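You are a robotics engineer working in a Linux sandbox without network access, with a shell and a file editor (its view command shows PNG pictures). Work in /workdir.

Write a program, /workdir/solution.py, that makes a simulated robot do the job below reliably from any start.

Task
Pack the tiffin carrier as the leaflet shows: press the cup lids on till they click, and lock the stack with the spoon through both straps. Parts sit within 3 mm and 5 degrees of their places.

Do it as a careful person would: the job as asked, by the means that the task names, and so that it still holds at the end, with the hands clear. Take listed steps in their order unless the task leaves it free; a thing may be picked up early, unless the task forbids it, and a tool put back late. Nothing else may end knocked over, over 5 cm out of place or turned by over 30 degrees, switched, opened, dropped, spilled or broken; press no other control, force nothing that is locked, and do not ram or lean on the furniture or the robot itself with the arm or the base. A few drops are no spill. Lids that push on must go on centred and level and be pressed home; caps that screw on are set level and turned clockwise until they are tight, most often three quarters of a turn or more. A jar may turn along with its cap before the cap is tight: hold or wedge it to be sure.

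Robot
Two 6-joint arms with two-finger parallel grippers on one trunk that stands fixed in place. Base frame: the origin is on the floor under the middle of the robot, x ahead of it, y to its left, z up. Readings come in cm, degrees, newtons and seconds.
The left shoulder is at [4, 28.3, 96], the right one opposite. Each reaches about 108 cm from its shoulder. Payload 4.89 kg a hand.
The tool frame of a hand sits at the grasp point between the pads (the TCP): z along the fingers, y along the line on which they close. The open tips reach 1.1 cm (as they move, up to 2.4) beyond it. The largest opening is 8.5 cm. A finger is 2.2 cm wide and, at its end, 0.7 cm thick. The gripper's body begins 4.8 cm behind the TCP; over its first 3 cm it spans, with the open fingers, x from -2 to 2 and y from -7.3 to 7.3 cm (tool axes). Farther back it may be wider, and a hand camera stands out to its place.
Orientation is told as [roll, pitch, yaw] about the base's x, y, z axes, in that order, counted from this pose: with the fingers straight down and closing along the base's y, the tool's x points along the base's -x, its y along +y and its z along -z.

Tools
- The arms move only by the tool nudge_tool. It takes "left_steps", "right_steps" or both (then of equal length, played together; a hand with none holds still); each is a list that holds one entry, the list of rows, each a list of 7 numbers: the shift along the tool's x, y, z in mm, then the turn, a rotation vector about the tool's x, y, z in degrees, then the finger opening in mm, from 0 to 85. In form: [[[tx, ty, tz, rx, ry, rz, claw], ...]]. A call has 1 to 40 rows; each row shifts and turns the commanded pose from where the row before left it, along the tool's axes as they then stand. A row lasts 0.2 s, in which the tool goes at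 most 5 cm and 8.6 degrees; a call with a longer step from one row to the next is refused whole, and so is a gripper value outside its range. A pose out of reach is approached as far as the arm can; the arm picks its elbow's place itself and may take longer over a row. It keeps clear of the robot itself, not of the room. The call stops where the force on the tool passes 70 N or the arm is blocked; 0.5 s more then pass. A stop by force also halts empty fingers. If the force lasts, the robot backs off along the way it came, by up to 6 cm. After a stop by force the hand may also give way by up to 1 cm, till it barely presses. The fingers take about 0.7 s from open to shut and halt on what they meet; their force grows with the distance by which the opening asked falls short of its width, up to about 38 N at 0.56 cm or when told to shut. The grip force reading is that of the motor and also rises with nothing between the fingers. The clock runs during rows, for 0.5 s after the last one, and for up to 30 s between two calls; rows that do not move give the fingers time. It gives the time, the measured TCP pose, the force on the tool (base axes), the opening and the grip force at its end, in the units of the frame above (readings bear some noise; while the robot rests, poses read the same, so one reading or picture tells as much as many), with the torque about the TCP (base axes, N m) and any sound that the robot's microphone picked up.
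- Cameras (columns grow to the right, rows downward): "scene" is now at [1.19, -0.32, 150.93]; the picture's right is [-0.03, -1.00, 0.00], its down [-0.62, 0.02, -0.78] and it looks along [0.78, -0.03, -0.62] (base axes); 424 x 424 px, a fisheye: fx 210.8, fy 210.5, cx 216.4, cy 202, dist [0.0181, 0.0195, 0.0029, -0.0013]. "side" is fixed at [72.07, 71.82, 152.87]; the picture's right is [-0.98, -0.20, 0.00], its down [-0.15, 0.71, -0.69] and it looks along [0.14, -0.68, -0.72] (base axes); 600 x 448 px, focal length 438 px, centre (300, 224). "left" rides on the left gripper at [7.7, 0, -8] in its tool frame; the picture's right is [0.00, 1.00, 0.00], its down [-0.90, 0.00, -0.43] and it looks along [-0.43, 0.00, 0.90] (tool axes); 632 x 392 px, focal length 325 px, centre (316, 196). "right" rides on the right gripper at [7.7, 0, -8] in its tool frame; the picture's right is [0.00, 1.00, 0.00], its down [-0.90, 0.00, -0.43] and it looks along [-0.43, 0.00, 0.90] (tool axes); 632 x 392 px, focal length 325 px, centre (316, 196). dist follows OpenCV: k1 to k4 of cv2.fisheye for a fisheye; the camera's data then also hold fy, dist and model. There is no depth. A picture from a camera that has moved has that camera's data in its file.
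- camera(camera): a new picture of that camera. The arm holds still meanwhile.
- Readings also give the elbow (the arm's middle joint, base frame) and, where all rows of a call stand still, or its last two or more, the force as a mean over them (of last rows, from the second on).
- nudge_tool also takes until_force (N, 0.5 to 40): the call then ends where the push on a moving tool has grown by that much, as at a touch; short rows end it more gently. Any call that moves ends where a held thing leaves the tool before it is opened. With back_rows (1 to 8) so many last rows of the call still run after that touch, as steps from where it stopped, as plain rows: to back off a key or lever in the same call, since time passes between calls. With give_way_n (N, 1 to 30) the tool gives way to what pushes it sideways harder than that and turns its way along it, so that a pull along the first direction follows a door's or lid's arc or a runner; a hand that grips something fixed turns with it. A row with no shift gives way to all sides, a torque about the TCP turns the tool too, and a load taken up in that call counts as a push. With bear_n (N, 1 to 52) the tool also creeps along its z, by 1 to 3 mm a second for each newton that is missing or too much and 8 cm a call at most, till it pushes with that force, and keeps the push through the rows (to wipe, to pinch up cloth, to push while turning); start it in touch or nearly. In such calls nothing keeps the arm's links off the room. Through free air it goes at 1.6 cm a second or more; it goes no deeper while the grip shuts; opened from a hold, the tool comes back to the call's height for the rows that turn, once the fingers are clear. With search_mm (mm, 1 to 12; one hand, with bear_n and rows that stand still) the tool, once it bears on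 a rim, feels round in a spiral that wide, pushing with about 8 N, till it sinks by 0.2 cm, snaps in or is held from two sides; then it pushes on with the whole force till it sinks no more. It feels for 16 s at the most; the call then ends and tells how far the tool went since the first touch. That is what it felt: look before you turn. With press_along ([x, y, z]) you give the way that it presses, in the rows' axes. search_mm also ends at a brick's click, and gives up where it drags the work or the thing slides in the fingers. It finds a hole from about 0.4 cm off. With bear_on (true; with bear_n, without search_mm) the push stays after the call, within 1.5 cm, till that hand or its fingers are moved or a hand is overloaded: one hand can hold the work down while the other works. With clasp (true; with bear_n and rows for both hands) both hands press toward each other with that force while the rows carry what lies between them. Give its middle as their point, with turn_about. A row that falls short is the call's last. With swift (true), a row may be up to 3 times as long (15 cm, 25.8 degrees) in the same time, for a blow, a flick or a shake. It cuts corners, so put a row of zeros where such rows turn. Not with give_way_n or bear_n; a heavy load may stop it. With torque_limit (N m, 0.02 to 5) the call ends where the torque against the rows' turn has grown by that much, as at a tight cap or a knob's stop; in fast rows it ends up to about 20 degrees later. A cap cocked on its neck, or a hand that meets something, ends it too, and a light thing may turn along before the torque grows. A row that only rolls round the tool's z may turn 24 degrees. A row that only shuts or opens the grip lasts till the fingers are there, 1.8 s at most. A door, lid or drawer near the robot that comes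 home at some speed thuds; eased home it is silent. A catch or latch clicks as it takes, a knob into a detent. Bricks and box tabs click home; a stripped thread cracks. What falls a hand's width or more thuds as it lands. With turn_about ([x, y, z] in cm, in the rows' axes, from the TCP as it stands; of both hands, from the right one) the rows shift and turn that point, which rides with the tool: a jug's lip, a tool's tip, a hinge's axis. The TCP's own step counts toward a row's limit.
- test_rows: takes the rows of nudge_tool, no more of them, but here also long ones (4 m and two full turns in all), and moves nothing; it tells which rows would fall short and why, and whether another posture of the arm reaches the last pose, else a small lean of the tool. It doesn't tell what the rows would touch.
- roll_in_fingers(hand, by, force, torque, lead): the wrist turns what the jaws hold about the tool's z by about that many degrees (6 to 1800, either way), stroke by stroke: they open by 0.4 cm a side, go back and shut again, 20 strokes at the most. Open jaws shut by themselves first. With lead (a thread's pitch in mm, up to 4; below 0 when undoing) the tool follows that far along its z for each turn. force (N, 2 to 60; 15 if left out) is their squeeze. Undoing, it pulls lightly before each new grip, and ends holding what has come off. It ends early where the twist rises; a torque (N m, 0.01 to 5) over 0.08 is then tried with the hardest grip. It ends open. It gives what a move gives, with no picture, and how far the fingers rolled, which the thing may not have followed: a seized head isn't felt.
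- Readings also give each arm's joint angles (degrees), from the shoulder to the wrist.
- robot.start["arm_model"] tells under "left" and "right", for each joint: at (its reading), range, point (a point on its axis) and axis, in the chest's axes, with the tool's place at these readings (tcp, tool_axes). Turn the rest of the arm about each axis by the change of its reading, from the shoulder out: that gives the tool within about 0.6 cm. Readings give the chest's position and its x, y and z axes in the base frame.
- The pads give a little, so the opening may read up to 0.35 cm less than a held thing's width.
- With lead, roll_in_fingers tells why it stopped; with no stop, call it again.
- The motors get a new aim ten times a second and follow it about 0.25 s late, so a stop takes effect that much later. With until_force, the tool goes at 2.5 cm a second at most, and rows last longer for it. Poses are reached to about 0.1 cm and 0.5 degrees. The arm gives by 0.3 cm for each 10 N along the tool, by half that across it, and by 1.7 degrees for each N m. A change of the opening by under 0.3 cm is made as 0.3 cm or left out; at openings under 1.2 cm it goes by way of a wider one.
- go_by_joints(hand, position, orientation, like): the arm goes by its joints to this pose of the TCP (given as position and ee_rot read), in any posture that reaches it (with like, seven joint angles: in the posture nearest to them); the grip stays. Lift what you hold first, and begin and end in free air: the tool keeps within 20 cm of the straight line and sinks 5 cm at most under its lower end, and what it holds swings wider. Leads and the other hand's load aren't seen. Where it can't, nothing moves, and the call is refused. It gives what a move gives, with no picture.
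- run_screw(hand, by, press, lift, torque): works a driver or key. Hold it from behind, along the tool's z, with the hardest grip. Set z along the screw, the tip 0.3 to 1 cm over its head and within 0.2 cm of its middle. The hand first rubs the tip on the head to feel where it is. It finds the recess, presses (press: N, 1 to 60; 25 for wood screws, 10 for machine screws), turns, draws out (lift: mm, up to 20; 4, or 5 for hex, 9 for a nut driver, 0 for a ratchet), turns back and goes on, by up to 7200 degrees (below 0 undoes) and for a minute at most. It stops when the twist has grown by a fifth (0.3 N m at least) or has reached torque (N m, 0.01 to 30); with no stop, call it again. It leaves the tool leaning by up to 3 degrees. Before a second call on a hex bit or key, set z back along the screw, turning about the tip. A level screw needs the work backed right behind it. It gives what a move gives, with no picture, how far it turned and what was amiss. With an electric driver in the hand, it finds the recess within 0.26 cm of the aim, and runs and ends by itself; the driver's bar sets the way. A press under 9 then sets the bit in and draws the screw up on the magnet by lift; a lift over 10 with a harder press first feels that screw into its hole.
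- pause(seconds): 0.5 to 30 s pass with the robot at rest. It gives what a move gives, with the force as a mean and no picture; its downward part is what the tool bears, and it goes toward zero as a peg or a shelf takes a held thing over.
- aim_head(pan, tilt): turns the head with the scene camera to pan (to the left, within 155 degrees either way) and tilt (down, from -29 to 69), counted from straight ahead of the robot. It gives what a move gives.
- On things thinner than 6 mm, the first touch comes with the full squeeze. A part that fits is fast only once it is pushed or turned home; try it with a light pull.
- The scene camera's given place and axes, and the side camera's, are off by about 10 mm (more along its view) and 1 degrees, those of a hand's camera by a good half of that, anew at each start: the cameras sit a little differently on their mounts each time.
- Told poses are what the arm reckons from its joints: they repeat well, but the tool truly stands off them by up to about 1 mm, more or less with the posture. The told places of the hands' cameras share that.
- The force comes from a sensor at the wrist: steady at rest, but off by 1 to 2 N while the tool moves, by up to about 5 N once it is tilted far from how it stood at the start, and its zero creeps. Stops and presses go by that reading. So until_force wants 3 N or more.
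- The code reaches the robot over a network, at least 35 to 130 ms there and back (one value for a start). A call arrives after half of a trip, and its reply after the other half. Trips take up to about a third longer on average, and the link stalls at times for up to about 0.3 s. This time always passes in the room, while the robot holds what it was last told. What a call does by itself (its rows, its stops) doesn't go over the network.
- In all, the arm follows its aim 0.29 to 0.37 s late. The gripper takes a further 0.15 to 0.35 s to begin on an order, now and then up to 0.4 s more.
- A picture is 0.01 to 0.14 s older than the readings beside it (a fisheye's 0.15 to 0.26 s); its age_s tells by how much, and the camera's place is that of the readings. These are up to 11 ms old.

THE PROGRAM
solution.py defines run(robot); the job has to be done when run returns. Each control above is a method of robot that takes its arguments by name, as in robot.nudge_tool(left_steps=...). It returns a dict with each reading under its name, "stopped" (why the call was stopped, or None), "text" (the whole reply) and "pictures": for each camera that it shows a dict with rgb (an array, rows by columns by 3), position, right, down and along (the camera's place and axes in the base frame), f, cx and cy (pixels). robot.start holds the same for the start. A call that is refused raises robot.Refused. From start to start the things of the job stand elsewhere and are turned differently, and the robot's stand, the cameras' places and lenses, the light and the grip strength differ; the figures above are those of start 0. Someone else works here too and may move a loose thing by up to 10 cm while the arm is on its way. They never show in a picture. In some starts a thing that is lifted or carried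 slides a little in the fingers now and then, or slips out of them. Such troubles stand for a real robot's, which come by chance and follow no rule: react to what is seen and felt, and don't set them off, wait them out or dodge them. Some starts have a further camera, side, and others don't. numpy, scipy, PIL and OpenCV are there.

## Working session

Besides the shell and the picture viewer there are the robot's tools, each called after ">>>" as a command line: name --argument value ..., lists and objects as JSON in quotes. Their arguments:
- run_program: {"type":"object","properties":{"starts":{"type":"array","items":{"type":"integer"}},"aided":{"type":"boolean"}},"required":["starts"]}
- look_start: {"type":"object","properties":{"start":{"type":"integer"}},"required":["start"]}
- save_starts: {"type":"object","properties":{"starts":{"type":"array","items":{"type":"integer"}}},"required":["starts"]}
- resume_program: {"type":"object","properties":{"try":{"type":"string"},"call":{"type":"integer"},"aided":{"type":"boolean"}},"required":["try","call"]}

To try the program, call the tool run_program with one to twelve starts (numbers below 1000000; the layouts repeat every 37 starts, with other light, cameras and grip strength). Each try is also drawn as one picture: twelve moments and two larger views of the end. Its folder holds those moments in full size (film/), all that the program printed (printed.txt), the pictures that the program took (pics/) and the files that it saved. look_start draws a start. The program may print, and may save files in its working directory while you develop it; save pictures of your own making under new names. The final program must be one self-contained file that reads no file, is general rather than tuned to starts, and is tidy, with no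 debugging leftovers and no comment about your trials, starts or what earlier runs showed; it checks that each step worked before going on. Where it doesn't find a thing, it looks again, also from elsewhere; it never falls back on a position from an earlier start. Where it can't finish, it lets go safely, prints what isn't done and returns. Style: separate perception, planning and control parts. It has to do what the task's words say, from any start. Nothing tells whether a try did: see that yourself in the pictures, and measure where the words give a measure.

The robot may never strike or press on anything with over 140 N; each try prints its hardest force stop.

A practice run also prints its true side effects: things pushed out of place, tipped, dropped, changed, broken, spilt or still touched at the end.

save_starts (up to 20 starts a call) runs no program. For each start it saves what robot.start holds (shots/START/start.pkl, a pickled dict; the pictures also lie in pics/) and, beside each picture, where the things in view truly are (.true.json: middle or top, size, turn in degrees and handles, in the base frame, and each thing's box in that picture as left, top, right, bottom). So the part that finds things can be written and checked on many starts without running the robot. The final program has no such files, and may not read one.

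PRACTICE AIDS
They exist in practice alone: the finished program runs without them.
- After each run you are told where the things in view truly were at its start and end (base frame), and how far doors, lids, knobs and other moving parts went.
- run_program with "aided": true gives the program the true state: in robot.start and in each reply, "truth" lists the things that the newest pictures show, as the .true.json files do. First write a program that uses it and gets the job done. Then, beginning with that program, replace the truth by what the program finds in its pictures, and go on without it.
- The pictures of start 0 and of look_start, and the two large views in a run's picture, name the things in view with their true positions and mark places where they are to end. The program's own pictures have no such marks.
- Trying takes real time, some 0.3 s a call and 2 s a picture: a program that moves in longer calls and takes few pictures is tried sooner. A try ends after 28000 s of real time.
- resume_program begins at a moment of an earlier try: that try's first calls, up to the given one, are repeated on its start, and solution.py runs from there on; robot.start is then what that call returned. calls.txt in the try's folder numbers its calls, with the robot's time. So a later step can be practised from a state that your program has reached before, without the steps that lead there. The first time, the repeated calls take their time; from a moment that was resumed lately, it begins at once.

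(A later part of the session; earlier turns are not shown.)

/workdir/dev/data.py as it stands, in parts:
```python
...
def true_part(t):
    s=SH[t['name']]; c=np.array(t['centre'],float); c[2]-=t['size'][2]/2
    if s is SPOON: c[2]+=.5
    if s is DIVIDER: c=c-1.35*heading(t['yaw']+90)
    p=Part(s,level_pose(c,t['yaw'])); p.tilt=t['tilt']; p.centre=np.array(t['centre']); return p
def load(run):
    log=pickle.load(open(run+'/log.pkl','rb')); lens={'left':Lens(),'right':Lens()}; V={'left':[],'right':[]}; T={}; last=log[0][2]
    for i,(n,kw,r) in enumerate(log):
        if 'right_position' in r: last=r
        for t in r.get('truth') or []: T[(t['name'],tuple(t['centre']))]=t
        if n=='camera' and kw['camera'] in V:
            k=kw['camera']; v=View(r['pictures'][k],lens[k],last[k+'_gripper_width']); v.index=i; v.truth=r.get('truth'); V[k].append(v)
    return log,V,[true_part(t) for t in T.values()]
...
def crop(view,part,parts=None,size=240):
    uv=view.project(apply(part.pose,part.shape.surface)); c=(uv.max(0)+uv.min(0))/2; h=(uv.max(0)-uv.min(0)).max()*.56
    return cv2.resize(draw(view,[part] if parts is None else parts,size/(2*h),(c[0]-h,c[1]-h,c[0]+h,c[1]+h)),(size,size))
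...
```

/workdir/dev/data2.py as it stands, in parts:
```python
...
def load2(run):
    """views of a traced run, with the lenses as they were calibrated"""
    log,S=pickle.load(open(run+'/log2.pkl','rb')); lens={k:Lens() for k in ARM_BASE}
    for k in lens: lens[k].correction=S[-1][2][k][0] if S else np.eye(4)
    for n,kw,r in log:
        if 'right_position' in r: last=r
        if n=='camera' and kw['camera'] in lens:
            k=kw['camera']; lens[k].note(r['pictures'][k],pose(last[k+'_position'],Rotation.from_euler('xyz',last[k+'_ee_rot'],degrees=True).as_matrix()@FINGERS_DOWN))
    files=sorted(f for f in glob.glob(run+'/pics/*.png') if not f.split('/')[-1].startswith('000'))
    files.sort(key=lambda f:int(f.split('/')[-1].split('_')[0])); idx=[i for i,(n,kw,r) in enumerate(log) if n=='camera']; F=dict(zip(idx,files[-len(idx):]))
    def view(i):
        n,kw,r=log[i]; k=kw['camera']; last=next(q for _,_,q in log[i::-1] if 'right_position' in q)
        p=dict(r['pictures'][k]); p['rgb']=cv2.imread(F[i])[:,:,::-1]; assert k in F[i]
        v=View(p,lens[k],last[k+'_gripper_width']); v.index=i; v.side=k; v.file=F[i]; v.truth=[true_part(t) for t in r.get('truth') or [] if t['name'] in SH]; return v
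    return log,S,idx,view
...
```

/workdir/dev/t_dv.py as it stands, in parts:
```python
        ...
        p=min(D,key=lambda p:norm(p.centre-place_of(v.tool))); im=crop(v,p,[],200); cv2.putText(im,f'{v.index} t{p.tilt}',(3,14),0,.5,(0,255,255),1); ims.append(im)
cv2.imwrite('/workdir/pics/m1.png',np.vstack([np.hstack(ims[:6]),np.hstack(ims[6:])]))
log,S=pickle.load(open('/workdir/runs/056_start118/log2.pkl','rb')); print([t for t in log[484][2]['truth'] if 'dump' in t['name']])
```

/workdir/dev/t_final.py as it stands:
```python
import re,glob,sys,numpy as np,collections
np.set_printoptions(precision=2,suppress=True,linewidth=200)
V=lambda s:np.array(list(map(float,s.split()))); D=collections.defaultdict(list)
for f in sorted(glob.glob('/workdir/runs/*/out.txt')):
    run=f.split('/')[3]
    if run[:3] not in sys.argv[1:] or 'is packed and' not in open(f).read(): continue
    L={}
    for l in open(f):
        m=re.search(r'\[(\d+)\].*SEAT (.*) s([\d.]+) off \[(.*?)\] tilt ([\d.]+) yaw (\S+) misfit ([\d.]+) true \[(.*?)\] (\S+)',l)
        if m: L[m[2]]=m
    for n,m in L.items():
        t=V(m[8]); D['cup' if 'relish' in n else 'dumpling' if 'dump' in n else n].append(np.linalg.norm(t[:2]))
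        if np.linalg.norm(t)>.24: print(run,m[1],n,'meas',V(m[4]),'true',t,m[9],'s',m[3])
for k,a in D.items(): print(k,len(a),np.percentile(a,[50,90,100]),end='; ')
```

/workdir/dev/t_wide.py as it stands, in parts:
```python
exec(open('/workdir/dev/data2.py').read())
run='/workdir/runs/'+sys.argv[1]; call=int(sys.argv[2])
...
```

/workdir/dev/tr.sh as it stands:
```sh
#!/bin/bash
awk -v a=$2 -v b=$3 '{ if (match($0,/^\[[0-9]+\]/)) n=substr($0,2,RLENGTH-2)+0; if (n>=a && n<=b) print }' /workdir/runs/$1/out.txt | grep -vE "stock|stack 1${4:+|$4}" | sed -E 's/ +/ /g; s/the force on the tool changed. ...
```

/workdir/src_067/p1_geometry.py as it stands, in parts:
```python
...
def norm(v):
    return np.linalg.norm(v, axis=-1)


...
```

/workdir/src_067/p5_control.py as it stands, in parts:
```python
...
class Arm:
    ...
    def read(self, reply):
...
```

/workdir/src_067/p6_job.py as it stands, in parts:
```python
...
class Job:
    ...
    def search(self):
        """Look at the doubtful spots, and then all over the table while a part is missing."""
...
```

>>> run_program --starts '[136,137,138,139,140,141,142,143,144,145,146,147]' --aided true

```text
start 136: the program ran to its end; ended at 1531 s after 670 calls; force stops 0; side effects: none; picture: runs/067_start136/film.png
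truly, at the start (base frame, cm): tiffin frame middle [87.6, -9.0, 83.2], turned 28.0 degrees; deep tiffin tin middle [69.6, 10.4, 78.6], turned 155.0 degrees; tiffin cover middle [71.0, 30.0, 76.6], turned -165.0 degrees; flatbread tin middle [92.0, 34.9, 77.4], turned 28.0 degrees; relish cup middle [71.4, -23.8, 77.1], turned -24.0 degrees; tiffin divider middle [89.7, -46.3, 77.4], turned 0.0 degrees; fried dumpling middle [85.9, -26.0, 77.4], turned 90.0 degrees; relish cup middle [71.0, -34.3, 77.1], turned 90.0 degrees; deep tiffin tin middle [91.1, 14.4, 78.6], turned -113.0 degrees; fried dumpling middle [85.9, -32.8, 77.4], turned 130.0 degrees; tiffin handle middle [92.5, -31.5, 79.1], turned -90.0 degrees; relish cup middle [71.0, -42.1, 77.1], turned 90.0 degrees; fried dumpling middle [69.8, -50.3, 77.4], turned -109.0 degrees; locking spoon middle [98.3, -35.0, 76.7], turned -90.0 degrees; relish cup lid middle [77.3, -52.4, 76.7], turned 168.0 degrees; relish cup lid middle [78.7, -34.3, 76.7], turned 90.0 degrees
truly, at the end (base frame, cm): tiffin frame middle [74.8, -7.7, 83.2], turned 91.0 degrees; deep tiffin tin middle [74.9, -7.8, 77.4], turned 89.0 degrees; tiffin cover middle [74.8, -7.7, 89.5], turned 150.0 degrees; flatbread tin middle [74.8, -7.7, 87.2], turned -17.0 degrees; relish cup middle [77.9, -7.6, 76.4], turned -25.0 degrees; tiffin divider middle [74.1, -6.6, 82.2], turned 32.0 degrees; fried dumpling middle [71.6, -7.8, 82.2], turned 88.0 degrees; relish cup middle [73.1, -5.1, 76.4], turned 13.0 degrees; deep tiffin tin middle [74.9, -7.8, 82.9], turned -113.0 degrees; fried dumpling middle [76.4, -4.8, 82.2], turned -133.0 degrees; tiffin handle middle [74.8, -7.7, 93.3], turned 91.0 degrees; relish cup middle [73.3, -10.5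, 76.4], turned 164.0 degrees; fried dumpling middle [76.6, -10.6, 82.2], turned -150.0 degrees; locking spoon middle [74.9, -10.0, 90.9], turned -89.0 degrees; relish cup lid middle [77.9, -7.6, 78.6], turned -172.0 degrees; relish cup lid middle [73.3, -10.5, 78.6], turned 180.0 degrees
The carrier is packed and locked.

start 137: the program ran to its end; ended at 1439 s after 630 calls; force stops 0; side effects: none; picture: runs/067_start137/film.png
truly, at the start (base frame, cm): tiffin frame middle [85.3, 2.0, 83.2], turned 97.0 degrees; deep tiffin tin middle [74.6, 22.1, 78.6], turned -142.0 degrees; tiffin cover middle [70.0, 42.9, 76.6], turned 53.0 degrees; flatbread tin middle [95.3, 47.4, 77.3], turned 135.0 degrees; relish cup middle [70.0, -17.8, 77.1], turned 73.0 degrees; tiffin divider middle [91.8, -45.3, 77.4], turned 158.0 degrees; fried dumpling middle [89.0, -7.9, 75.9], turned -62.0 degrees; relish cup middle [69.9, -24.3, 77.1], turned 87.0 degrees; deep tiffin tin middle [91.8, 24.0, 78.6], turned 87.0 degrees; fried dumpling middle [84.9, -23.7, 77.4], turned 127.0 degrees; tiffin handle middle [91.5, -22.8, 79.1], turned -93.0 degrees; relish cup middle [72.0, -42.4, 77.1], turned -162.0 degrees; fried dumpling middle [78.1, -33.7, 77.4], turned 60.0 degrees; locking spoon middle [97.1, -26.6, 76.7], turned -93.0 degrees; relish cup lid middle [78.0, -17.0, 76.7], turned 87.0 degrees; relish cup lid middle [77.6, -24.8, 76.7], turned 87.0 degrees
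truly, at the end (base frame, cm): tiffin frame middle [74.7, 1.6, 83.2], turned 90.0 degrees; deep tiffin tin middle [74.7, 1.6, 77.4], turned 152.0 degrees; tiffin cover middle [74.6, 1.5, 89.5], turned 47.0 degrees; flatbread tin middle [74.7, 1.6, 87.2], turned 7.0 degrees; relish cup middle [77.8, 1.5, 76.4], turned 26.0 degrees; tiffin divider middle [76.1, 1.6, 82.2], turned -90.0 degrees; fried dumpling middle [71.4, 1.4, 82.3], turned 49.0 degrees; relish cup middle [73.2, 4.3, 76.4], turned 23.0 degrees; deep tiffin tin middle [74.7, 1.5, 82.9], turned 92.0 degrees; fried dumpling middle [76.3, 4.4, 82.2], turned 178.0 degrees; tiffin handle middle [74.6, 1.5, 93.3], turned -90.0 degrees; relish cup middle [73.1, -1.1, 76.4], turned -81.0 degrees; fried dumpling middle [76.2, -1.3, 82.2], turned 2.0 degrees; locking spoon middle [74.7, -0.8, 90.9], turned -90.0 degrees; relish cup lid middle [73.1, -1.1, 78.6], turned 147.0 degrees; relish cup lid middle [73.2, 4.3, 78.6], turned 2.0 degrees
The carrier is packed and locked.

start 138: the program ran to its end; ended at 1536 s after 677 calls; force stops 0; side effects: none; picture: runs/067_start138/film.png
truly, at the start (base frame, cm): tiffin frame middle [80.0, -2.9, 83.2], turned -8.0 degrees; deep tiffin tin middle [73.9, 18.6, 78.6], turned 54.0 degrees; tiffin cover middle [71.0, 46.5, 76.5], turned 110.0 degrees; flatbread tin middle [92.5, 41.8, 77.4], turned -175.0 degrees; relish cup middle [70.1, -17.8, 77.1], turned 90.0 degrees; tiffin divider middle [88.8, -37.6, 77.4], turned 0.0 degrees; fried dumpling middle [85.0, -17.2, 77.4], turned 90.0 degrees; relish cup middle [70.1, -25.6, 77.1], turned 90.0 degrees; deep tiffin tin middle [92.5, 25.6, 78.6], turned 97.0 degrees; fried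 dumpling middle [85.0, -24.0, 77.4], turned 130.0 degrees; tiffin handle middle [91.6, -22.7, 79.1], turned -90.0 degrees; relish cup middle [71.6, -33.8, 77.1], turned -79.0 degrees; fried dumpling middle [85.0, -30.8, 77.4], turned 170.0 degrees; locking spoon middle [97.4, -26.2, 76.7], turned -90.0 degrees; relish cup lid middle [77.8, -17.7, 76.7], turned 90.0 degrees; relish cup lid middle [77.8, -25.5, 76.7], turned 90.0 degrees
truly, at the end (base frame, cm): tiffin frame middle [74.6, 0.4, 83.2], turned 91.0 degrees; deep tiffin tin middle [74.5, 0.4, 77.4], turned -13.0 degrees; tiffin cover middle [74.6, 0.3, 89.5], turned 54.0 degrees; flatbread tin middle [74.5, 0.3, 87.2], turned 179.0 degrees; relish cup middle [77.7, 0.4, 76.4], turned 65.0 degrees; tiffin divider middle [73.9, 1.5, 82.2], turned 32.0 degrees; fried dumpling middle [76.2, 3.2, 82.2], turned 140.0 degrees; relish cup middle [72.9, 2.9, 76.4], turned 25.0 degrees; deep tiffin tin middle [74.5, 0.3, 82.9], turned 101.0 degrees; fried dumpling middle [76.2, -2.4, 82.2], turned 111.0 degrees; tiffin handle middle [74.6, 0.4, 93.3], turned -89.0 degrees; relish cup middle [73.0, -2.2, 76.4], turned -4.0 degrees; fried dumpling middle [71.1, 0.3, 82.4], turned 141.0 degrees; locking spoon middle [74.6, -1.9, 90.9], turned -89.0 degrees; relish cup lid middle [73.0, -2.2, 78.6], turned 4.0 degrees; relish cup lid middle [72.9, 2.9, 78.6], turned 166.0 degrees
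Setback: the dumpling slipped out of the fingers.
The carrier is packed and locked.

start 139: the program ran to its end; ended at 1698 s after 751 calls; force stops 0; side effects: none; picture: runs/067_start139/film.png
truly, at the start (base frame, cm): tiffin frame middle [78.2, -16.4, 83.2], turned -171.0 degrees; deep tiffin tin middle [71.9, 5.9, 78.6], turned 152.0 degrees; tiffin cover middle [73.2, 30.7, 76.6], turned 102.0 degrees; flatbread tin middle [91.2, 22.4, 77.4], turned -101.0 degrees; relish cup middle [73.8, -29.3, 76.5], turned 12.0 degrees; tiffin divider middle [94.8, -58.9, 77.4], turned 170.0 degrees; fried dumpling middle [76.9, -56.4, 77.4], turned -24.0 degrees; relish cup middle [69.7, -41.4, 77.1], turned 91.0 degrees; deep tiffin tin middle [90.8, 4.8, 78.6], turned -94.0 degrees; fried dumpling middle [84.6, -39.6, 77.4], turned 131.0 degrees; tiffin handle middle [91.1, -38.1, 79.1], turned -89.0 degrees; relish cup middle [69.9, -49.2, 77.1], turned 91.0 degrees; fried dumpling middle [84.7, -46.4, 77.4], turned 171.0 degrees; locking spoon middle [97.0, -41.5, 76.7], turned -89.0 degrees; relish cup lid middle [82.4, -31.3, 76.7], turned 27.0 degrees; relish cup lid middle [77.4, -41.3, 76.7], turned 91.0 degrees
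truly, at the end (base frame, cm): tiffin frame middle [75.1, -13.8, 83.2], turned 89.0 degrees; deep tiffin tin middle [75.1, -13.7, 77.4], turned 67.0 degrees; tiffin cover middle [75.1, -13.8, 89.5], turned 127.0 degrees; flatbread tin middle [75.2, -13.8, 87.2], turned -87.0 degrees; relish cup middle [78.2, -13.9, 76.4], turned -28.0 degrees; tiffin divider middle [76.4, -13.8, 82.2], turned -91.0 degrees; fried dumpling middle [76.7, -16.6, 82.2], turned -68.0 degrees; relish cup middle [73.5, -11.1, 76.4], turned 57.0 degrees; deep tiffin tin middle [75.1, -13.8, 82.9], turned -89.0 degrees; fried dumpling middle [76.8, -11.1, 82.2], turned -141.0 degrees; tiffin handle middle [75.1, -13.8, 93.3], turned 89.0 degrees; relish cup middle [73.5, -16.5, 76.4], turned 168.0 degrees; fried dumpling middle [71.8, -13.7, 82.2], turned -171.0 degrees; locking spoon middle [75.1, -16.2, 90.9], turned -91.0 degrees; relish cup lid middle [73.5, -11.1, 78.6], turned -47.0 degrees; relish cup lid middle [78.2, -13.9, 78.6], turned 136.0 degrees
Setback: the cup had to be put where it can be gripped.
Setback: the divider has swung in the fingers.
The carrier is packed and locked.

start 140: the program ran to its end; ended at 1579 s after 691 calls; force stops 0; side effects: none; picture: runs/067_start140/film.png
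truly, at the start (base frame, cm): tiffin frame middle [78.6, -1.2, 83.2], turned -67.0 degrees; deep tiffin tin middle [73.8, 22.6, 78.6], turned 172.0 degrees; tiffin cover middle [70.5, 43.2, 76.6], turned 150.0 degrees; flatbread tin middle [95.0, 47.4, 77.2], turned 64.0 degrees; relish cup middle [70.4, -15.0, 77.1], turned -39.0 degrees; tiffin divider middle [87.2, -42.7, 77.4], turned 70.0 degrees; fried dumpling middle [85.9, -16.0, 77.4], turned 90.0 degrees; relish cup middle [71.0, -24.3, 77.1], turned 90.0 degrees; deep tiffin tin middle [94.3, 25.3, 78.6], turned 96.0 degrees; fried dumpling middle [96.7, -39.4, 77.4], turned -175.0 degrees; tiffin handle middle [92.5, -21.5, 79.1], turned -90.0 degrees; relish cup middle [70.1, -36.2, 77.1], turned 123.0 degrees; fried dumpling middle [85.9, -29.6, 77.4], turned 170.0 degrees; locking spoon middle [98.3, -25.0, 76.7], turned -90.0 degrees; relish cup lid middle [78.7, -16.5, 76.7], turned 90.0 degrees; relish cup lid middle [78.7, -24.3, 76.7], turned 90.0 degrees
truly, at the end (base frame, cm): tiffin frame middle [75.4, 1.6, 83.2], turned -90.0 degrees; deep tiffin tin middle [75.4, 1.6, 77.4], turned 100.0 degrees; tiffin cover middle [75.3, 1.5, 89.5], turned 87.0 degrees; flatbread tin middle [75.4, 1.5, 87.2], turned -57.0 degrees; relish cup middle [78.4, 1.6, 76.4], turned -49.0 degrees; tiffin divider middle [74.7, 0.3, 82.2], turned 151.0 degrees; fried dumpling middle [76.8, 4.3, 82.2], turned 140.0 degrees; relish cup middle [73.9, 4.3, 76.4], turned 24.0 degrees; deep tiffin tin middle [75.3, 1.5, 82.9], turned 93.0 degrees; fried dumpling middle [71.9, 1.5, 82.3], turned -47.0 degrees; tiffin handle middle [75.4, 1.6, 93.3], turned -90.0 degrees; relish cup middle [73.9, -1.2, 76.4],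 turned -159.0 degrees; fried dumpling middle [76.9, -1.2, 82.2], turned 109.0 degrees; locking spoon middle [75.4, -0.7, 90.9], turned -90.0 degrees; relish cup lid middle [73.9, -1.2, 78.6], turned 148.0 degrees; relish cup lid middle [73.9, 4.3, 78.6], turned 14.0 degrees
Setback: the dumpling slipped out of the fingers.
The carrier is packed and locked.

start 141: the program ran to its end; ended at 1937 s after 841 calls; force stops 0; side effects: none; picture: runs/067_start141/film.png
truly, at the start (base frame, cm): tiffin frame middle [89.5, 3.0, 83.2], turned 92.0 degrees; deep tiffin tin middle [70.3, 16.7, 78.6], turned -30.0 degrees; tiffin cover middle [74.3, 39.9, 76.6], turned 22.0 degrees; flatbread tin middle [93.9, 45.3, 77.4], turned 122.0 degrees; relish cup middle [69.6, -15.8, 77.1], turned 92.0 degrees; tiffin divider middle [89.0, -35.0, 77.4], turned 2.0 degrees; fried dumpling middle [85.3, -21.3, 77.4], turned 30.0 degrees; relish cup middle [69.9, -23.6, 77.1], turned 92.0 degrees; deep tiffin tin middle [94.1, 24.7, 78.6], turned 4.0 degrees; fried dumpling middle [78.1, -40.9, 77.4], turned -121.0 degrees; tiffin handle middle [91.2, -20.0, 79.1], turned -88.0 degrees; relish cup middle [70.2, -30.0, 77.1], turned -174.0 degrees; fried dumpling middle [84.9, -28.4, 77.4], turned 172.0 degrees; locking spoon middle [97.2, -23.3, 76.7], turned -88.0 degrees; relish cup lid middle [79.4, -13.2, 76.7], turned 166.0 degrees; relish cup lid middle [77.6, -23.3, 76.7], turned 92.0 degrees
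truly, at the end (base frame, cm): tiffin frame middle [76.0, 0.3, 83.2], turned 89.0 degrees; deep tiffin tin middle [76.1, 0.3, 77.4], turned -102.0 degrees; tiffin cover middle [76.0, 0.3, 89.5], turned -19.0 degrees; flatbread tin middle [76.1, 0.3, 87.2], turned 131.0 degrees; relish cup middle [79.1, 0.2, 76.4], turned 64.0 degrees; tiffin divider middle [75.3, 1.4, 82.2], turned 30.0 degrees; fried dumpling middle [72.7, 0.3, 82.2], turned 18.0 degrees; relish cup middle [74.4, 3.0, 76.4], turned -18.0 degrees; deep tiffin tin middle [76.0, 0.3, 82.9], turned -8.0 degrees; tiffin handle middle [76.0, 0.4, 93.3], turned -92.0 degrees; relish cup middle [74.4, -2.3, 76.4], turned -87.0 degrees; fried dumpling middle [77.6, 3.1, 82.2], turned -149.0 degrees; locking spoon middle [75.9, -2.1, 90.9], turned -91.0 degrees; relish cup lid middle [74.4, -2.3, 78.6], turned 59.0 degrees; relish cup lid middle [79.1, 0.2, 78.6], turned 126.0 degrees; relish cup lid middle [74.4, 3.0, 78.6], turned 22.0 degrees
Setback: the deep tin has slid in the fingers.
Setback: the cup slipped out of the fingers.
Setback: the divider slipped out of the fingers.
Setback: the divider has swung in the fingers.
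The carrier is packed and locked.

start 142: the program ran to its end; ended at 1532 s after 650 calls; force stops 0; side effects: none; picture: runs/067_start142/film.png
truly, at the start (base frame, cm): tiffin frame middle [84.5, 2.1, 83.2], turned 143.0 degrees; deep tiffin tin middle [74.9, 22.3, 78.6], turned 148.0 degrees; tiffin cover middle [76.9, 43.9, 76.6], turned -116.0 degrees; flatbread tin middle [99.3, 40.4, 77.4], turned 6.0 degrees; relish cup middle [78.6, -23.6, 77.1], turned -7.0 degrees; tiffin divider middle [91.1, -41.4, 77.4], turned -87.0 degrees; fried dumpling middle [85.9, -14.3, 77.4], turned 90.0 degrees; relish cup middle [70.8, -19.3, 77.1], turned 11.0 degrees; deep tiffin tin middle [92.1, 24.4, 78.6], turned 87.0 degrees; fried dumpling middle [79.2, -15.5, 77.4], turned 129.0 degrees; tiffin handle middle [92.5, -19.8, 79.1], turned -90.0 degrees; relish cup middle [71.0, -30.4, 77.1], turned 90.0 degrees; fried dumpling middle [86.1, -22.3, 77.4], turned -155.0 degrees; locking spoon middle [98.3, -23.2, 76.7], turned -90.0 degrees; relish cup lid middle [74.4, -41.1, 76.7], turned 87.0 degrees; relish cup lid middle [77.3, -34.8, 76.7], turned 180.0 degrees
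truly, at the end (base frame, cm): tiffin frame middle [75.6, 2.9, 83.2], turned 90.0 degrees; deep tiffin tin middle [75.6, 2.9, 77.4], turned 83.0 degrees; tiffin cover middle [75.7, 2.9, 89.5], turned -163.0 degrees; flatbread tin middle [75.7, 3.0, 87.2], turned -109.0 degrees; relish cup middle [78.6, 2.9, 76.4], turned -13.0 degrees; tiffin divider middle [76.9, 2.9, 82.2], turned -90.0 degrees; fried dumpling middle [77.2, 5.7, 82.2], turned 139.0 degrees; relish cup middle [74.0, 5.5, 76.4], turned -60.0 degrees; deep tiffin tin middle [75.6, 2.9, 82.9], turned 91.0 degrees; fried dumpling middle [77.3, 0.1, 82.2], turned 60.0 degrees; tiffin handle middle [75.6, 2.9, 93.3], turned -91.0 degrees; relish cup middle [73.9, 0.3, 76.4], turned 158.0 degrees; fried dumpling middle [72.3, 2.9, 82.2], turned -155.0 degrees; locking spoon middle [75.6, 0.5, 90.9], turned -90.0 degrees; relish cup lid middle [78.6, 2.9, 78.6], turned 30.0 degrees; relish cup lid middle [74.0, 5.5, 78.6], turned 121.0 degrees
Setback: the cup isn't where it was.
The carrier is packed and locked.

start 143: the program ran to its end; ended at 1540 s after 658 calls; force stops 0; side effects: none; picture: runs/067_start143/film.png
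truly, at the start (base frame, cm): tiffin frame middle [77.2, -6.6, 83.2], turned -99.0 degrees; deep tiffin tin middle [69.6, 11.3, 78.6], turned 155.0 degrees; tiffin cover middle [72.3, 26.7, 76.6], turned 86.0 degrees; flatbread tin middle [88.6, 31.2, 77.4], turned 35.0 degrees; relish cup middle [72.9, -42.9, 77.1], turned 75.0 degrees; tiffin divider middle [83.5, -47.7, 77.4], turned -3.0 degrees; fried dumpling middle [80.7, -27.2, 77.4], turned 87.0 degrees; relish cup middle [65.4, -34.8, 77.1], turned 87.0 degrees; deep tiffin tin middle [86.1, 11.9, 78.6], turned -3.0 degrees; fried dumpling middle [80.3, -34.0, 77.4], turned 127.0 degrees; tiffin handle middle [87.0, -33.0, 79.1], turned -93.0 degrees; relish cup middle [65.0, -42.6, 77.1], turned 87.0 degrees; fried dumpling middle [80.0, -40.8, 77.4], turned 167.0 degrees; locking spoon middle [92.6, -36.8, 76.7], turned -93.0 degrees; relish cup lid middle [72.7, -53.7, 76.7], turned -20.0 degrees; relish cup lid middle [73.1, -35.2, 76.7], turned 87.0 degrees
truly, at the end (base frame, cm): tiffin frame middle [70.2, -10.4, 83.2], turned -92.0 degrees; deep tiffin tin middle [70.2, -10.5, 77.4], turned 96.0 degrees; tiffin cover middle [70.2, -10.5, 89.5], turned 19.0 degrees; flatbread tin middle [70.1, -10.4, 87.2], turned -24.0 degrees; relish cup middle [73.3, -10.6, 76.4], turned 83.0 degrees; tiffin divider middle [69.5, -9.2, 82.2], turned 28.0 degrees; fried dumpling middle [66.9, -10.3, 82.2], turned 86.0 degrees; relish cup middle [68.7, -7.8, 76.4], turned 6.0 degrees; deep tiffin tin middle [70.2, -10.4, 82.9], turned -31.0 degrees; fried dumpling middle [71.9, -7.7, 82.2], turned 156.0 degrees; tiffin handle middle [70.2, -10.5, 93.3], turned 88.0 degrees; relish cup middle [68.5, -13.1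, 76.4], turned 161.0 degrees; fried dumpling middle [71.8, -13.4, 82.2], turned 145.0 degrees; locking spoon middle [70.2, -12.8, 90.9], turned -92.0 degrees; relish cup lid middle [73.3, -10.6, 78.6], turned -1.0 degrees; relish cup lid middle [68.7, -7.8, 78.6], turned 29.0 degrees
Setback: the lid isn't where it was.
The carrier is packed and locked.

start 144: the program ran to its end; ended at 2379 s after 1049 calls; force stops 0; side effects: none; picture: runs/067_start144/film.png
truly, at the start (base frame, cm): tiffin frame middle [81.9, 3.5, 83.2], turned 103.0 degrees; deep tiffin tin middle [76.1, 24.4, 78.6], turned 86.0 degrees; tiffin cover middle [71.0, 41.0, 76.6], turned 132.0 degrees; flatbread tin middle [90.6, 40.2, 77.4], turned -34.0 degrees; relish cup middle [71.0, -16.5, 77.1], turned 90.0 degrees; tiffin divider middle [89.7, -36.3, 77.4], turned 0.0 degrees; fried dumpling middle [80.5, -49.4, 75.9], turned -115.0 degrees; relish cup middle [86.4, -22.7, 77.1], turned 15.0 degrees; deep tiffin tin middle [91.2, 21.5, 78.6], turned 88.0 degrees; fried dumpling middle [70.7, -40.4, 77.4], turned -158.0 degrees; tiffin handle middle [92.5, -21.5, 79.1], turned -90.0 degrees; relish cup middle [71.0, -32.1, 77.1], turned 90.0 degrees; fried dumpling middle [85.9, -29.6, 77.4], turned 170.0 degrees; locking spoon middle [98.3, -24.9, 76.7], turned -90.0 degrees; relish cup lid middle [78.7, -16.5, 76.7], turned 90.0 degrees; relish cup lid middle [78.7, -24.3, 76.7], turned 90.0 degrees
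truly, at the end (base frame, cm): tiffin frame middle [75.3, 0.8, 83.2], turned 91.0 degrees; deep tiffin tin middle [75.3, 0.9, 77.4], turned 18.0 degrees; tiffin cover middle [75.4, 0.8, 89.5], turned 44.0 degrees; flatbread tin middle [75.4, 0.8, 87.2], turned -63.0 degrees; relish cup middle [78.3, 0.9, 76.4], turned 79.0 degrees; tiffin divider middle [74.8, 2.1, 82.2], turned 31.0 degrees; fried dumpling middle [77.1, 3.6, 82.3], turned -68.0 degrees; relish cup middle [73.7, 3.6, 76.4], turned 78.0 degrees; deep tiffin tin middle [75.4, 0.9, 82.9], turned 89.0 degrees; fried dumpling middle [77.1, -2.0, 82.2], turned 150.0 degrees; tiffin handle middle [75.3, 0.7, 93.3], turned -90.0 degrees; relish cup middle [73.7, -1.9, 76.4], turned 164.0 degrees; fried dumpling middle [72.0, 0.9, 82.2], turned 168.0 degrees; locking spoon middle [75.4, -1.5, 90.9], turned -89.0 degrees; relish cup lid middle [73.7, 3.6, 78.6], turned 2.0 degrees; relish cup lid middle [78.3, 0.9, 78.6], turned 87.0 degrees
Setback: the dumpling slipped out of the fingers.
Setback: the dumpling slipped out of the fingers.
Setback: the dumpling slipped out of the fingers.
Setback: the hand touched something.
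Setback: the hand touched something.
Setback: the hand touched something.
Setback: the hand touched something.
Setback: the hand touched something.
Setback: the hand touched something.
Setback: the hand touched something.
The carrier is packed and locked.

start 145: the program ran to its end; ended at 477 s after 243 calls; force stops 0; side effects: tiffin cup on the floor; picture: runs/067_start145/film.png
truly, at the start (base frame, cm): tiffin frame middle [78.6, -5.2, 83.2], turned -1.0 degrees; deep tiffin tin middle [66.0, 11.6, 78.6], turned -104.0 degrees; tiffin cover middle [66.6, 38.0, 76.6], turned -105.0 degrees; flatbread tin middle [89.7, 38.2, 77.4], turned 3.0 degrees; relish cup middle [65.1, -20.3, 77.1], turned 92.0 degrees; tiffin divider middle [84.3, -44.4, 77.4], turned -6.0 degrees; fried dumpling middle [73.4, -35.6, 77.4], turned -111.0 degrees; relish cup middle [65.4, -28.1, 77.1], turned 92.0 degrees; deep tiffin tin middle [85.2, 20.0, 78.6], turned -133.0 degrees; fried dumpling middle [80.2, -26.0, 77.4], turned 132.0 degrees; tiffin handle middle [86.7, -24.5, 79.1], turned -88.0 degrees; relish cup middle [65.7, -35.9, 77.1], turned 92.0 degrees; fried dumpling middle [80.5, -32.8, 77.4], turned 172.0 degrees; locking spoon middle [92.7, -27.7, 76.7], turned -88.0 degrees; relish cup lid middle [72.8, -20.0, 76.7], turned 92.0 degrees; relish cup lid middle [73.1, -27.8, 76.7], turned 92.0 degrees
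truly, at the end (base frame, cm): tiffin frame middle [72.4, -5.2, 83.2], turned -90.0 degrees; deep tiffin tin middle [72.5, -5.1, 77.4], turned -167.0 degrees; tiffin cover middle [66.6, 38.0, 76.6], turned -105.0 degrees; flatbread tin middle [89.7, 38.2, 77.4], turned 3.0 degrees; relish cup middle [-66.3, 16.8, 2.4], turned -150.0 degrees; tiffin divider middle [84.3, -44.4, 77.4], turned -6.0 degrees; fried dumpling middle [73.4, -35.6, 77.4], turned -111.0 degrees; relish cup middle [65.4, -28.1, 77.1], turned 92.0 degrees; deep tiffin tin middle [85.2, 20.0, 78.6], turned -133.0 degrees; fried dumpling middle [80.2, -26.0, 77.4], turned 132.0 degrees; tiffin handle middle [86.7, -24.5, 79.1], turned -88.0 degrees; relish cup middle [65.7, -35.9, 77.1], turned 92.0 degrees; fried dumpling middle [80.5, -32.8, 77.4], turned 172.0 degrees; locking spoon middle [92.7, -27.7, 76.7], turned -88.0 degrees; relish cup lid middle [72.8, -20.0, 76.7], turned 92.0 degrees; relish cup lid middle [73.1, -27.8, 76.7], turned 92.0 degrees
Setback: the cup slipped out of the fingers.
Stopped: the cup can't be found. Not done: green relish, red relish, yellow relish, lid of the green relish, lid of the red relish, lid of the yellow relish, second deep tin, divider, dumpling 1, dumpling 2, dumpling 3, flatbread tin, cover, handle, spoon

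start 146: the program ran to its end; ended at 1788 s after 784 calls; force stops 0; side effects: none; picture: runs/067_start146/film.png
truly, at the start (base frame, cm): tiffin frame middle [86.7, -12.8, 83.2], turned 163.0 degrees; deep tiffin tin middle [65.3, 5.9, 78.6], turned 33.0 degrees; tiffin cover middle [67.7, 32.8, 76.4], turned -175.0 degrees; flatbread tin middle [87.4, 33.5, 77.3], turned 171.0 degrees; relish cup middle [64.6, -29.5, 77.1], turned 90.0 degrees; tiffin divider middle [83.4, -49.2, 77.4], turned 0.0 degrees; fried dumpling middle [79.5, -33.6, 77.4], turned -54.0 degrees; relish cup middle [64.6, -37.3, 77.1], turned 90.0 degrees; deep tiffin tin middle [82.8, 11.8, 78.6], turned 4.0 degrees; fried dumpling middle [64.6, -53.1, 77.4], turned -156.0 degrees; tiffin handle middle [86.1, -34.3, 79.1], turned -90.0 degrees; relish cup middle [64.7, -45.1, 77.1], turned 90.0 degrees; fried dumpling middle [72.6, -53.9, 77.4], turned -51.0 degrees; locking spoon middle [91.9, -37.7, 76.7], turned -90.0 degrees; relish cup lid middle [72.3, -29.4, 76.7], turned 90.0 degrees; relish cup lid middle [72.3, -37.2, 76.7], turned 90.0 degrees
truly, at the end (base frame, cm): tiffin frame middle [69.1, -12.0, 83.2], turned 91.0 degrees; deep tiffin tin middle [69.1, -12.1, 77.4], turned -18.0 degrees; tiffin cover middle [68.9, -12.1, 89.5], turned 113.0 degrees; flatbread tin middle [69.0, -12.1, 87.2], turned 90.0 degrees; relish cup middle [72.2, -12.0, 76.4], turned 63.0 degrees; tiffin divider middle [68.4, -10.9, 82.2], turned 32.0 degrees; fried dumpling middle [65.7, -12.1, 82.2], turned -51.0 degrees; relish cup middle [67.4, -9.4, 76.4], turned 27.0 degrees; deep tiffin tin middle [69.0, -12.1, 82.9], turned -48.0 degrees; fried dumpling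 middle [70.7, -14.9, 82.2], turned 167.0 degrees; tiffin handle middle [69.0, -12.1, 93.3], turned 91.0 degrees; relish cup middle [67.5, -14.8, 76.4], turned 167.0 degrees; fried dumpling middle [70.6, -9.1, 82.2], turned 30.0 degrees; locking spoon middle [69.0, -14.4, 90.9], turned -89.0 degrees; relish cup lid middle [72.2, -12.0, 78.6], turned 92.0 degrees; relish cup lid middle [67.4, -9.4, 78.6], turned 29.0 degrees
Setback: the cup slipped out of the fingers.
Setback: the cup had dropped into the carrier.
Setback: the cup isn't where it was.
Setback: the flatbread tin slipped out of the fingers.
The carrier is packed and locked.

start 147: the program ran to its end; ended at 1630 s after 719 calls; force stops 0; side effects: none; picture: runs/067_start147/film.png
truly, at the start (base frame, cm): tiffin frame middle [92.3, -15.6, 83.2], turned -15.0 degrees; deep tiffin tin middle [69.6, 0.5, 78.4], turned -104.0 degrees; tiffin cover middle [69.9, 26.4, 76.6], turned 63.0 degrees; flatbread tin middle [97.0, 25.0, 77.4], turned -6.0 degrees; relish cup middle [71.0, -31.5, 77.1], turned 90.0 degrees; tiffin divider middle [90.2, -59.2, 77.2], turned 21.0 degrees; fried dumpling middle [83.6, -17.6, 75.8], turned 0.0 degrees; relish cup middle [71.0, -39.3, 77.1], turned 90.0 degrees; deep tiffin tin middle [94.7, 0.0, 78.3], turned -180.0 degrees; fried dumpling middle [77.6, -38.3, 77.4], turned 101.0 degrees; tiffin handle middle [92.5, -36.5, 79.1], turned -90.0 degrees; relish cup middle [85.8, -33.1, 77.1], turned -2.0 degrees; fried dumpling middle [85.9, -44.6, 77.4], turned 170.0 degrees; locking spoon middle [98.3, -39.9, 76.7], turned -90.0 degrees; relish cup lid middle [78.4, -46.0, 76.7], turned 2.0 degrees; relish cup lid middle [69.9,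 -57.0, 76.7], turned -83.0 degrees
truly, at the end (base frame, cm): tiffin frame middle [81.8, -7.5, 83.2], turned -88.0 degrees; deep tiffin tin middle [81.9, -7.5, 77.4], turned 179.0 degrees; tiffin cover middle [81.8, -7.6, 89.5], turned 56.0 degrees; flatbread tin middle [81.7, -7.5, 87.2], turned -32.0 degrees; relish cup middle [84.9, -7.4, 76.4], turned 135.0 degrees; tiffin divider middle [81.0, -6.3, 82.2], turned 31.0 degrees; fried dumpling middle [83.3, -4.7, 82.2], turned -30.0 degrees; relish cup middle [80.2, -4.9, 76.4], turned 40.0 degrees; deep tiffin tin middle [81.8, -7.5, 82.9], turned -130.0 degrees; fried dumpling middle [83.5, -10.3, 82.2], turned 51.0 degrees; tiffin handle middle [81.9, -7.5, 93.3], turned 91.0 degrees; relish cup middle [80.4, -10.2, 76.4], turned 104.0 degrees; fried dumpling middle [78.5, -7.6, 82.2], turned -180.0 degrees; locking spoon middle [81.9, -9.8, 90.9], turned -88.0 degrees; relish cup lid middle [80.2, -4.9, 78.6], turned -57.0 degrees; relish cup lid middle [84.9, -7.4, 78.6], turned -79.0 degrees
Setback: the frame isn't where it was.
The carrier is packed and locked.
```

```bash
cd /workdir && cat > dev/t_gf.py <<'E'
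import pickle,glob,sys,numpy as np
for run in sorted(sum([glob.glob(f'/workdir/runs/{b}*') for b in sys.argv[1:]],[])):
    log,S=pickle.load(open(run+'/log2.pkl','rb')); seq=[]
    for i,(n,kw,r) in enumerate(log):
        if n=='nudge_tool':
            s='right' if 'right_steps' in kw else 'left'; c=kw[s+'_steps'][0][-1][6]; rows=kw[s+'_steps'][0]
            if 33<c<42.5: seq.append((i,c,r[s+'_gripper_width'],r[s+'_grip_force'],'left the tool' in (r['stopped'] or ''),r.get('heard',''),np.abs(np.array(rows)[:,:6]).sum()>0))
            else:
                if len(seq)>5:
                    t=f'{run[-12:]} {seq[0][0]} '; last=None
                    for q in seq:
                        if q[1]!=last: t+=f'[{q[1]/10:.2f}] '; last=q[1]
                        t+=f"{'>' if q[6] else ''}{q[3]:.1f}{'*(%.2f)'%q[2] if q[4] else ''}{'!' if q[5] else ''} "
                    if '*' in t or t.count('[')>2 or min(q[3] for q in seq[-3:])<.15: print(t)
                seq=[]
E
python3 dev/t_gf.py 067
```

```text
067_start136 405 [4.15] 0.1 [3.80] 0.1*(3.83) 0.8 0.2 1.2 1.0 0.2 >0.5 >0.6 >0.6 >0.7 >0.4 >0.9 >0.2 >0.0 >0.3 >0.1 
067_start136 441 [4.15] 0.1 [3.80] 0.4 0.0 0.1 0.1 0.3 0.5 [4.08] 0.1 [3.73] 0.4 0.8 0.7 0.2 0.5 0.7 >0.5 >0.6 >0.3 >0.6 >0.1 >0.8 >0.4 >0.2 >0.2 
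067_start136 483 [4.15] 0.1 [3.80] 0.1 0.3*(3.89) 0.3 0.4 0.4 0.6 >0.7 >0.8 >0.2 >0.3 >0.5 >0.3 >0.4 >0.1 >0.4 
067_start137 374 [4.15] 0.0 [3.80] 0.1 2.5*(3.87) 0.3 0.9 0.4 0.4 >0.4 >0.5 >0.7 >0.7 >1.2 >1.0 >0.6 >0.5 >0.8 >0.2 
067_start137 410 [4.15] 0.1 [3.80] 0.1*(4.76) 1.1 1.0 0.5 0.2 0.5 >0.1 >0.7 >0.5 >0.8 >0.9 >0.7 >0.9 >0.9 >0.5 
067_start137 445 [4.15] 0.2 [3.80] 0.6 0.0 0.2 0.4 0.1 0.1 [4.08] 0.1 [3.73] 0.3 0.6 0.4 0.1 0.3 0.2 >0.4 >0.7 >0.5 >0.3 >0.6 >0.6 >0.1 >0.1 
067_start138 375 [4.15] 0.0 [3.80] 0.4 0.7 0.4 0.0 0.4 1.0 >0.1 >0.1 >0.0 >0.0 0.2 0.1 0.0 0.0 0.1 
067_start138 462 [4.15] 0.0 [3.80] 0.2 0.5 0.3 0.2 0.2 0.4 >0.8 >0.2 >0.4 >0.3 >0.5 >0.5 >0.3 >0.5 >0.0 
067_start139 494 [4.15] 0.0 [3.80] 7.8 0.0*(3.84) 0.2 0.2 0.5 0.4 >0.1 >0.2 >0.8 >0.0 >0.1 >0.0 >0.2 >0.1 >0.5 >0.1 
067_start139 530 [4.15] 0.0 [3.80] 0.1 0.3 0.3 0.3 0.6 0.4 >0.2 >0.1 >0.8 >0.8 >0.6 >0.3 >0.1 >0.1 >0.1 >0.3 
067_start139 566 [4.15] 0.0 [3.80] 7.5 0.0*(3.76) 0.4 0.4 0.9 0.1 >0.3 >0.2 >0.2 >0.6 >0.1 >0.3 >0.6 >0.0 >1.1 
067_start140 376 [4.15] 0.0 [3.80] 0.9 0.1 0.7 0.5 0.5 0.2 >0.1 >0.6 >0.4 >0.5 >0.3 >1.0 >0.7 >0.0 >0.2 >0.1 
067_start140 447 [4.15] 0.1 [3.80] 0.1 0.8 0.4 0.2 0.1 0.3 >0.1 >0.4 >0.4 >0.0 0.1 0.1 0.1 0.0 0.1 
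067_start140 504 [4.15] 0.2 [3.80] 0.4 0.4 0.2 0.2 0.1 0.1 [4.08] 0.1 [3.73] 0.6 0.3 0.4 0.6 0.3 1.0 >0.5 >1.0 >0.7 >0.2 >0.2 >0.3 >0.5 >1.2 
067_start141 626 [4.15] 0.1 [3.80] 0.1*(4.76) 0.7 0.9 1.2 0.9 0.9 >0.4 >0.1 >0.9 >0.0 >0.6 >0.5 >0.9 >1.1 >0.5 >1.1 
067_start142 435 [4.15] 0.1 [3.80] 0.4 0.4 0.2 0.1 0.7 0.1 >0.4 >0.1 >1.0 >0.6 >0.2 >0.7 >0.3 >0.1 >0.3 
067_start143 479 [4.15] 0.0 [3.80] 0.1 0.8*(3.82) 0.2 0.1 0.7 0.0 >0.1 >0.3 >0.4 >0.5 >0.3 >0.6 >0.5 >0.0 >0.7 
067_start144 407 [4.15] 0.1 [3.80] 0.8 0.1 0.7 0.2 0.1 0.3 >0.1 >0.1 >0.0 >0.0 0.0 0.1 0.1 0.1 0.0 
067_start144 463 [4.15] 0.0 [3.80] 0.3 0.5 0.2 0.3 0.2 0.2 >0.2 >0.0 >0.0 >0.0 0.1 0.0 0.2 0.0 0.1 
067_start144 519 [4.15] 0.0 [3.80] 0.3 0.3 0.3 0.1 0.2 0.0 [4.08] 0.1 [3.73] 0.7 0.5 0.8 0.5 0.4 1.0 >0.4 >1.0 >1.2 >0.4 >0.5 >0.6 >0.1*(3.68) >0.1 0.1 0.1 0.0 0.0 0.0 >0.0 
067_start144 644 [4.15] 0.1 [3.80] 11.1 0.1*(3.80) 0.3 0.2 0.8 0.2 >1.1 >0.3 >0.2 >0.8 >0.8 >0.2 >0.8 >0.3 >0.8 
067_start144 821 [4.15] 0.0 [3.80] 0.0 0.1 0.1 0.1 0.1 0.1 [4.08] 0.0 [3.73] 0.8 0.8 0.5 0.9 0.4 0.5 >0.2 >0.9 >0.1 >0.6 >0.8 >0.6 >0.4 >0.1 >0.3 
067_start146 490 [4.15] 0.1 [3.80] 0.5 0.3 0.0 0.1 0.2 0.0 [4.08] 0.0 [3.73] 0.8 0.6 0.2 0.5 0.5 0.5 >0.3 >0.3 >0.4 >0.6 >0.3 >0.4 >0.5 >0.0 >0.6 >0.4 
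067_start146 533 [4.15] 0.2 [3.80] 0.0 2.7*(3.92) 1.0 0.2 0.6 0.7 >1.0 >0.2 >0.9 >1.3 >0.8 >0.4 >0.2 >0.7 >0.5 >0.3 
067_start146 569 [4.15] 0.0 [3.80] 0.0 0.1*(3.84) 0.0 0.1 0.3 0.7 [4.08] 0.1 [3.73] 0.4 1.3 0.4 0.8 0.8 0.4 >0.9 >0.2 >0.5 >0.5 >0.6 >0.6 >0.7 >0.4 >0.8 
067_start147 403 [4.15] 0.1 [3.80] 0.5 0.2 0.0 0.2 0.1 0.3 [4.08] 0.0 [3.73] 1.1 0.5 1.0 0.8 0.8 0.4 >0.7 >0.8 >0.5 >0.5 >0.6 >0.1 >0.9 >0.4 >0.4 >0.5 
067_start147 482 [4.15] 0.0 [3.80] 0.8 0.7*(3.88) 0.1 0.6 0.2 0.2 >0.7 >0.0 >0.2 >0.4 >0.1 >0.3 >0.1 >0.2 >0.1 
067_start147 515 [4.15] 0.0 [3.80] 0.3 0.0 0.2 0.5 0.2 0.0 [4.08] 0.0 [3.73] 0.7 0.5 0.5 0.5 1.0 1.0 >0.6 >0.5 >0.3 >0.6 >0.4 >0.8 >0.3 >0.9 >0.6 
```

```bash
cd /workdir && dev/tr.sh 067_start145 60 140; OMP_NUM_THREADS=1 python3 dev/t_final.py 067 | cut -c1-250
```

```text
[65] stack 3 frame s0.68 tilt 0.0/0 err [ 0.09 -0.02 0.13] yaw -0.3
[65] PICK deep tin [65.93 11.48 75.6 ] left slant 0 merit 1.67 t=170 sim=141
[72] follow 2 True deep tin s0.60 tilt 0.0/0 err [-0.02 -0.08 0. ] raw s0.61 z 75.64 t 0.3
[80] held deep tin s0.64 tilt 0.2/0 err [-0.03 -0.13 0.04] moved [-0.03 -0.05 0. 0. -0. 0.27]
[84] held deep tin s0.63 tilt 0.5/1 err [-0.09 -0.15 0.03] moved [ 0. -0.01 0. 0. -0. 0. ]
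[84] stack 2 frame s0.72 tilt 0.0/0 err [-0.04 -0.06 0.14] yaw -0.3
[87] lowered -0.01 miss [ 0. 0.02 -0.01] F [ 0.6 -0.2 1.2] w 0.4
[98] stack 3 frame s0.52 tilt 0.0/0 err [-0.1 -0.04 0.13] yaw -0.5
[98] SEAT first deep tin s0.65 off [0.04 0.02 0.15] tilt 0.8 yaw 0.0 misfit 0.46 true [-0.1 0.1 0. ] 0
[98] PICK cup [ 65.16 -20.39 75.6 ] right slant 0 merit 0.58 t=259 sim=218
[105] follow 2 True cup s0.77 tilt 0.0/0 err [ 0.06 -0.02 0. ] raw s0.79 z 75.62 t 0.5
[110] REPLY stopped in row 8 (right hand): the held thing left the tool; the commanded pose is now the measured one thud
Setback: the cup slipped out of the fingers.
[111] REPLY thud, thud
[117] stack 3 stack s0.61 tilt 0.0/0 err [ 0.14 -0.02 0.21] yaw -0.3
[117] look over [ 65.18 -20.43 100.56] ['cup']
[128] now missing ['cup'] cover s0.61 tilt 0.0/0 err [-0.07 -0.07 0. ]
[128] look over [ 65.16 -20.32 75.6 ] ['cup']
[138] now missing ['cup'] cover s0.61 tilt 0.0/0 err [-0.07 -0.07 0. ]
[138] look over [ 72.24 -25.03 74. ] ['cup']
067_start140 537 dumpling 1 meas [-0.12 -0.1   0.  ] true [-0.16 -0.15 -0.1 ] 0 s 0.58
067_start140 537 dumpling 2 meas [ 0.09 -0.15  0.  ] true [ 0.06 -0.25 -0.1 ] 0 s 0.60
067_start144 893 divider meas [-0.11  0.13  0.04] true [-0.24  0.3   0.  ] 0 s 0.65
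067_start144 893 dumpling 1 meas [-0.05  0.06 -0.  ] true [-0.13  0.2  -0.1 ] 0 s 0.59
067_start144 893 dumpling 2 meas [0.11 0.12 0.  ] true [-0.01  0.3   0.  ] 141 s 0.52
first deep tin 11 [0.1  0.1  0.14]; cup 33 [0.1  0.15 0.19]; second deep tin 11 [0.1  0.14 0.22]; divider 11 [0.06 0.13 0.38]; dumpling 33 [0.1  0.22 0.3 ]; flatbread tin 11 [0.1  0.14 0.14]; cover 11 [0.1  0.14 0.22]; handle 11 [0.1  0.1  0.14]; spo
```

```bash
cd /workdir && python3 - <<'E'
import glob,re,collections
n=0;bad=[]
for run in sorted(glob.glob('runs/048*')+glob.glob('runs/051*')+glob.glob('runs/056*')+glob.glob('runs/064*')+glob.glob('runs/067*')):
    last={}
    for l in open(run+'/out.txt'):
        m=re.search(r'SEAT (dumpling \d).*true \[.*\] (\d+)',l)
        if m: last[m[1]]=int(m[2])
    if len(last)==3:
        n+=1
        if max(last.values())>2: bad.append((run[5:],list(last.values())))
print(n,bad)
E
cat > /tmp/v.py <<'E'
exec(open('/workdir/dev/data2.py').read())
ims=[]
for run,calls in (('067_start144',range(640,900)),):
    log,S,idx,view=load2('/workdir/runs/'+run)
    for i in idx:
        if i in calls:
            tr=[t for t in log[i][2].get('truth') or [] if t['name']=='fried dumpling']
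            v=None
            for t in tr:
                d=norm(np.array(t['centre'])-log[i][2]['pictures'][log[i][1]['camera']]['position'])
                if d<20:
                    v=v or view(i); p=true_part(t); im=crop(v,p,[],250); cv2.putText(im,f"{i} t{t['tilt']} d{d:.0f} {t['size']}",(2,14),0,.42,(0,255,0)); ims.append(im)
print(len(ims)); ims=ims[::max(1,len(ims)//15)][:15]
while len(ims)%5: ims.append(ims[0]*0)
cv2.imwrite('/workdir/pics/m1.png',np.vstack([np.hstack(ims[i:i+5]) for i in range(0,len(ims),5)]))
E
OMP_NUM_THREADS=1 python3 /tmp/v.py
```

```text
53 [('048_start33', [0, 141, 0]), ('051_start100', [0, 0, 104]), ('051_start107', [0, 141, 0]), ('056_start118', [0, 0, 103]), ('067_start137', [0, 0, 104]), ('067_start138', [0, 0, 38]), ('067_start140', [0, 0, 104]), ('067_start144', [0, 141, 0])]
25
```

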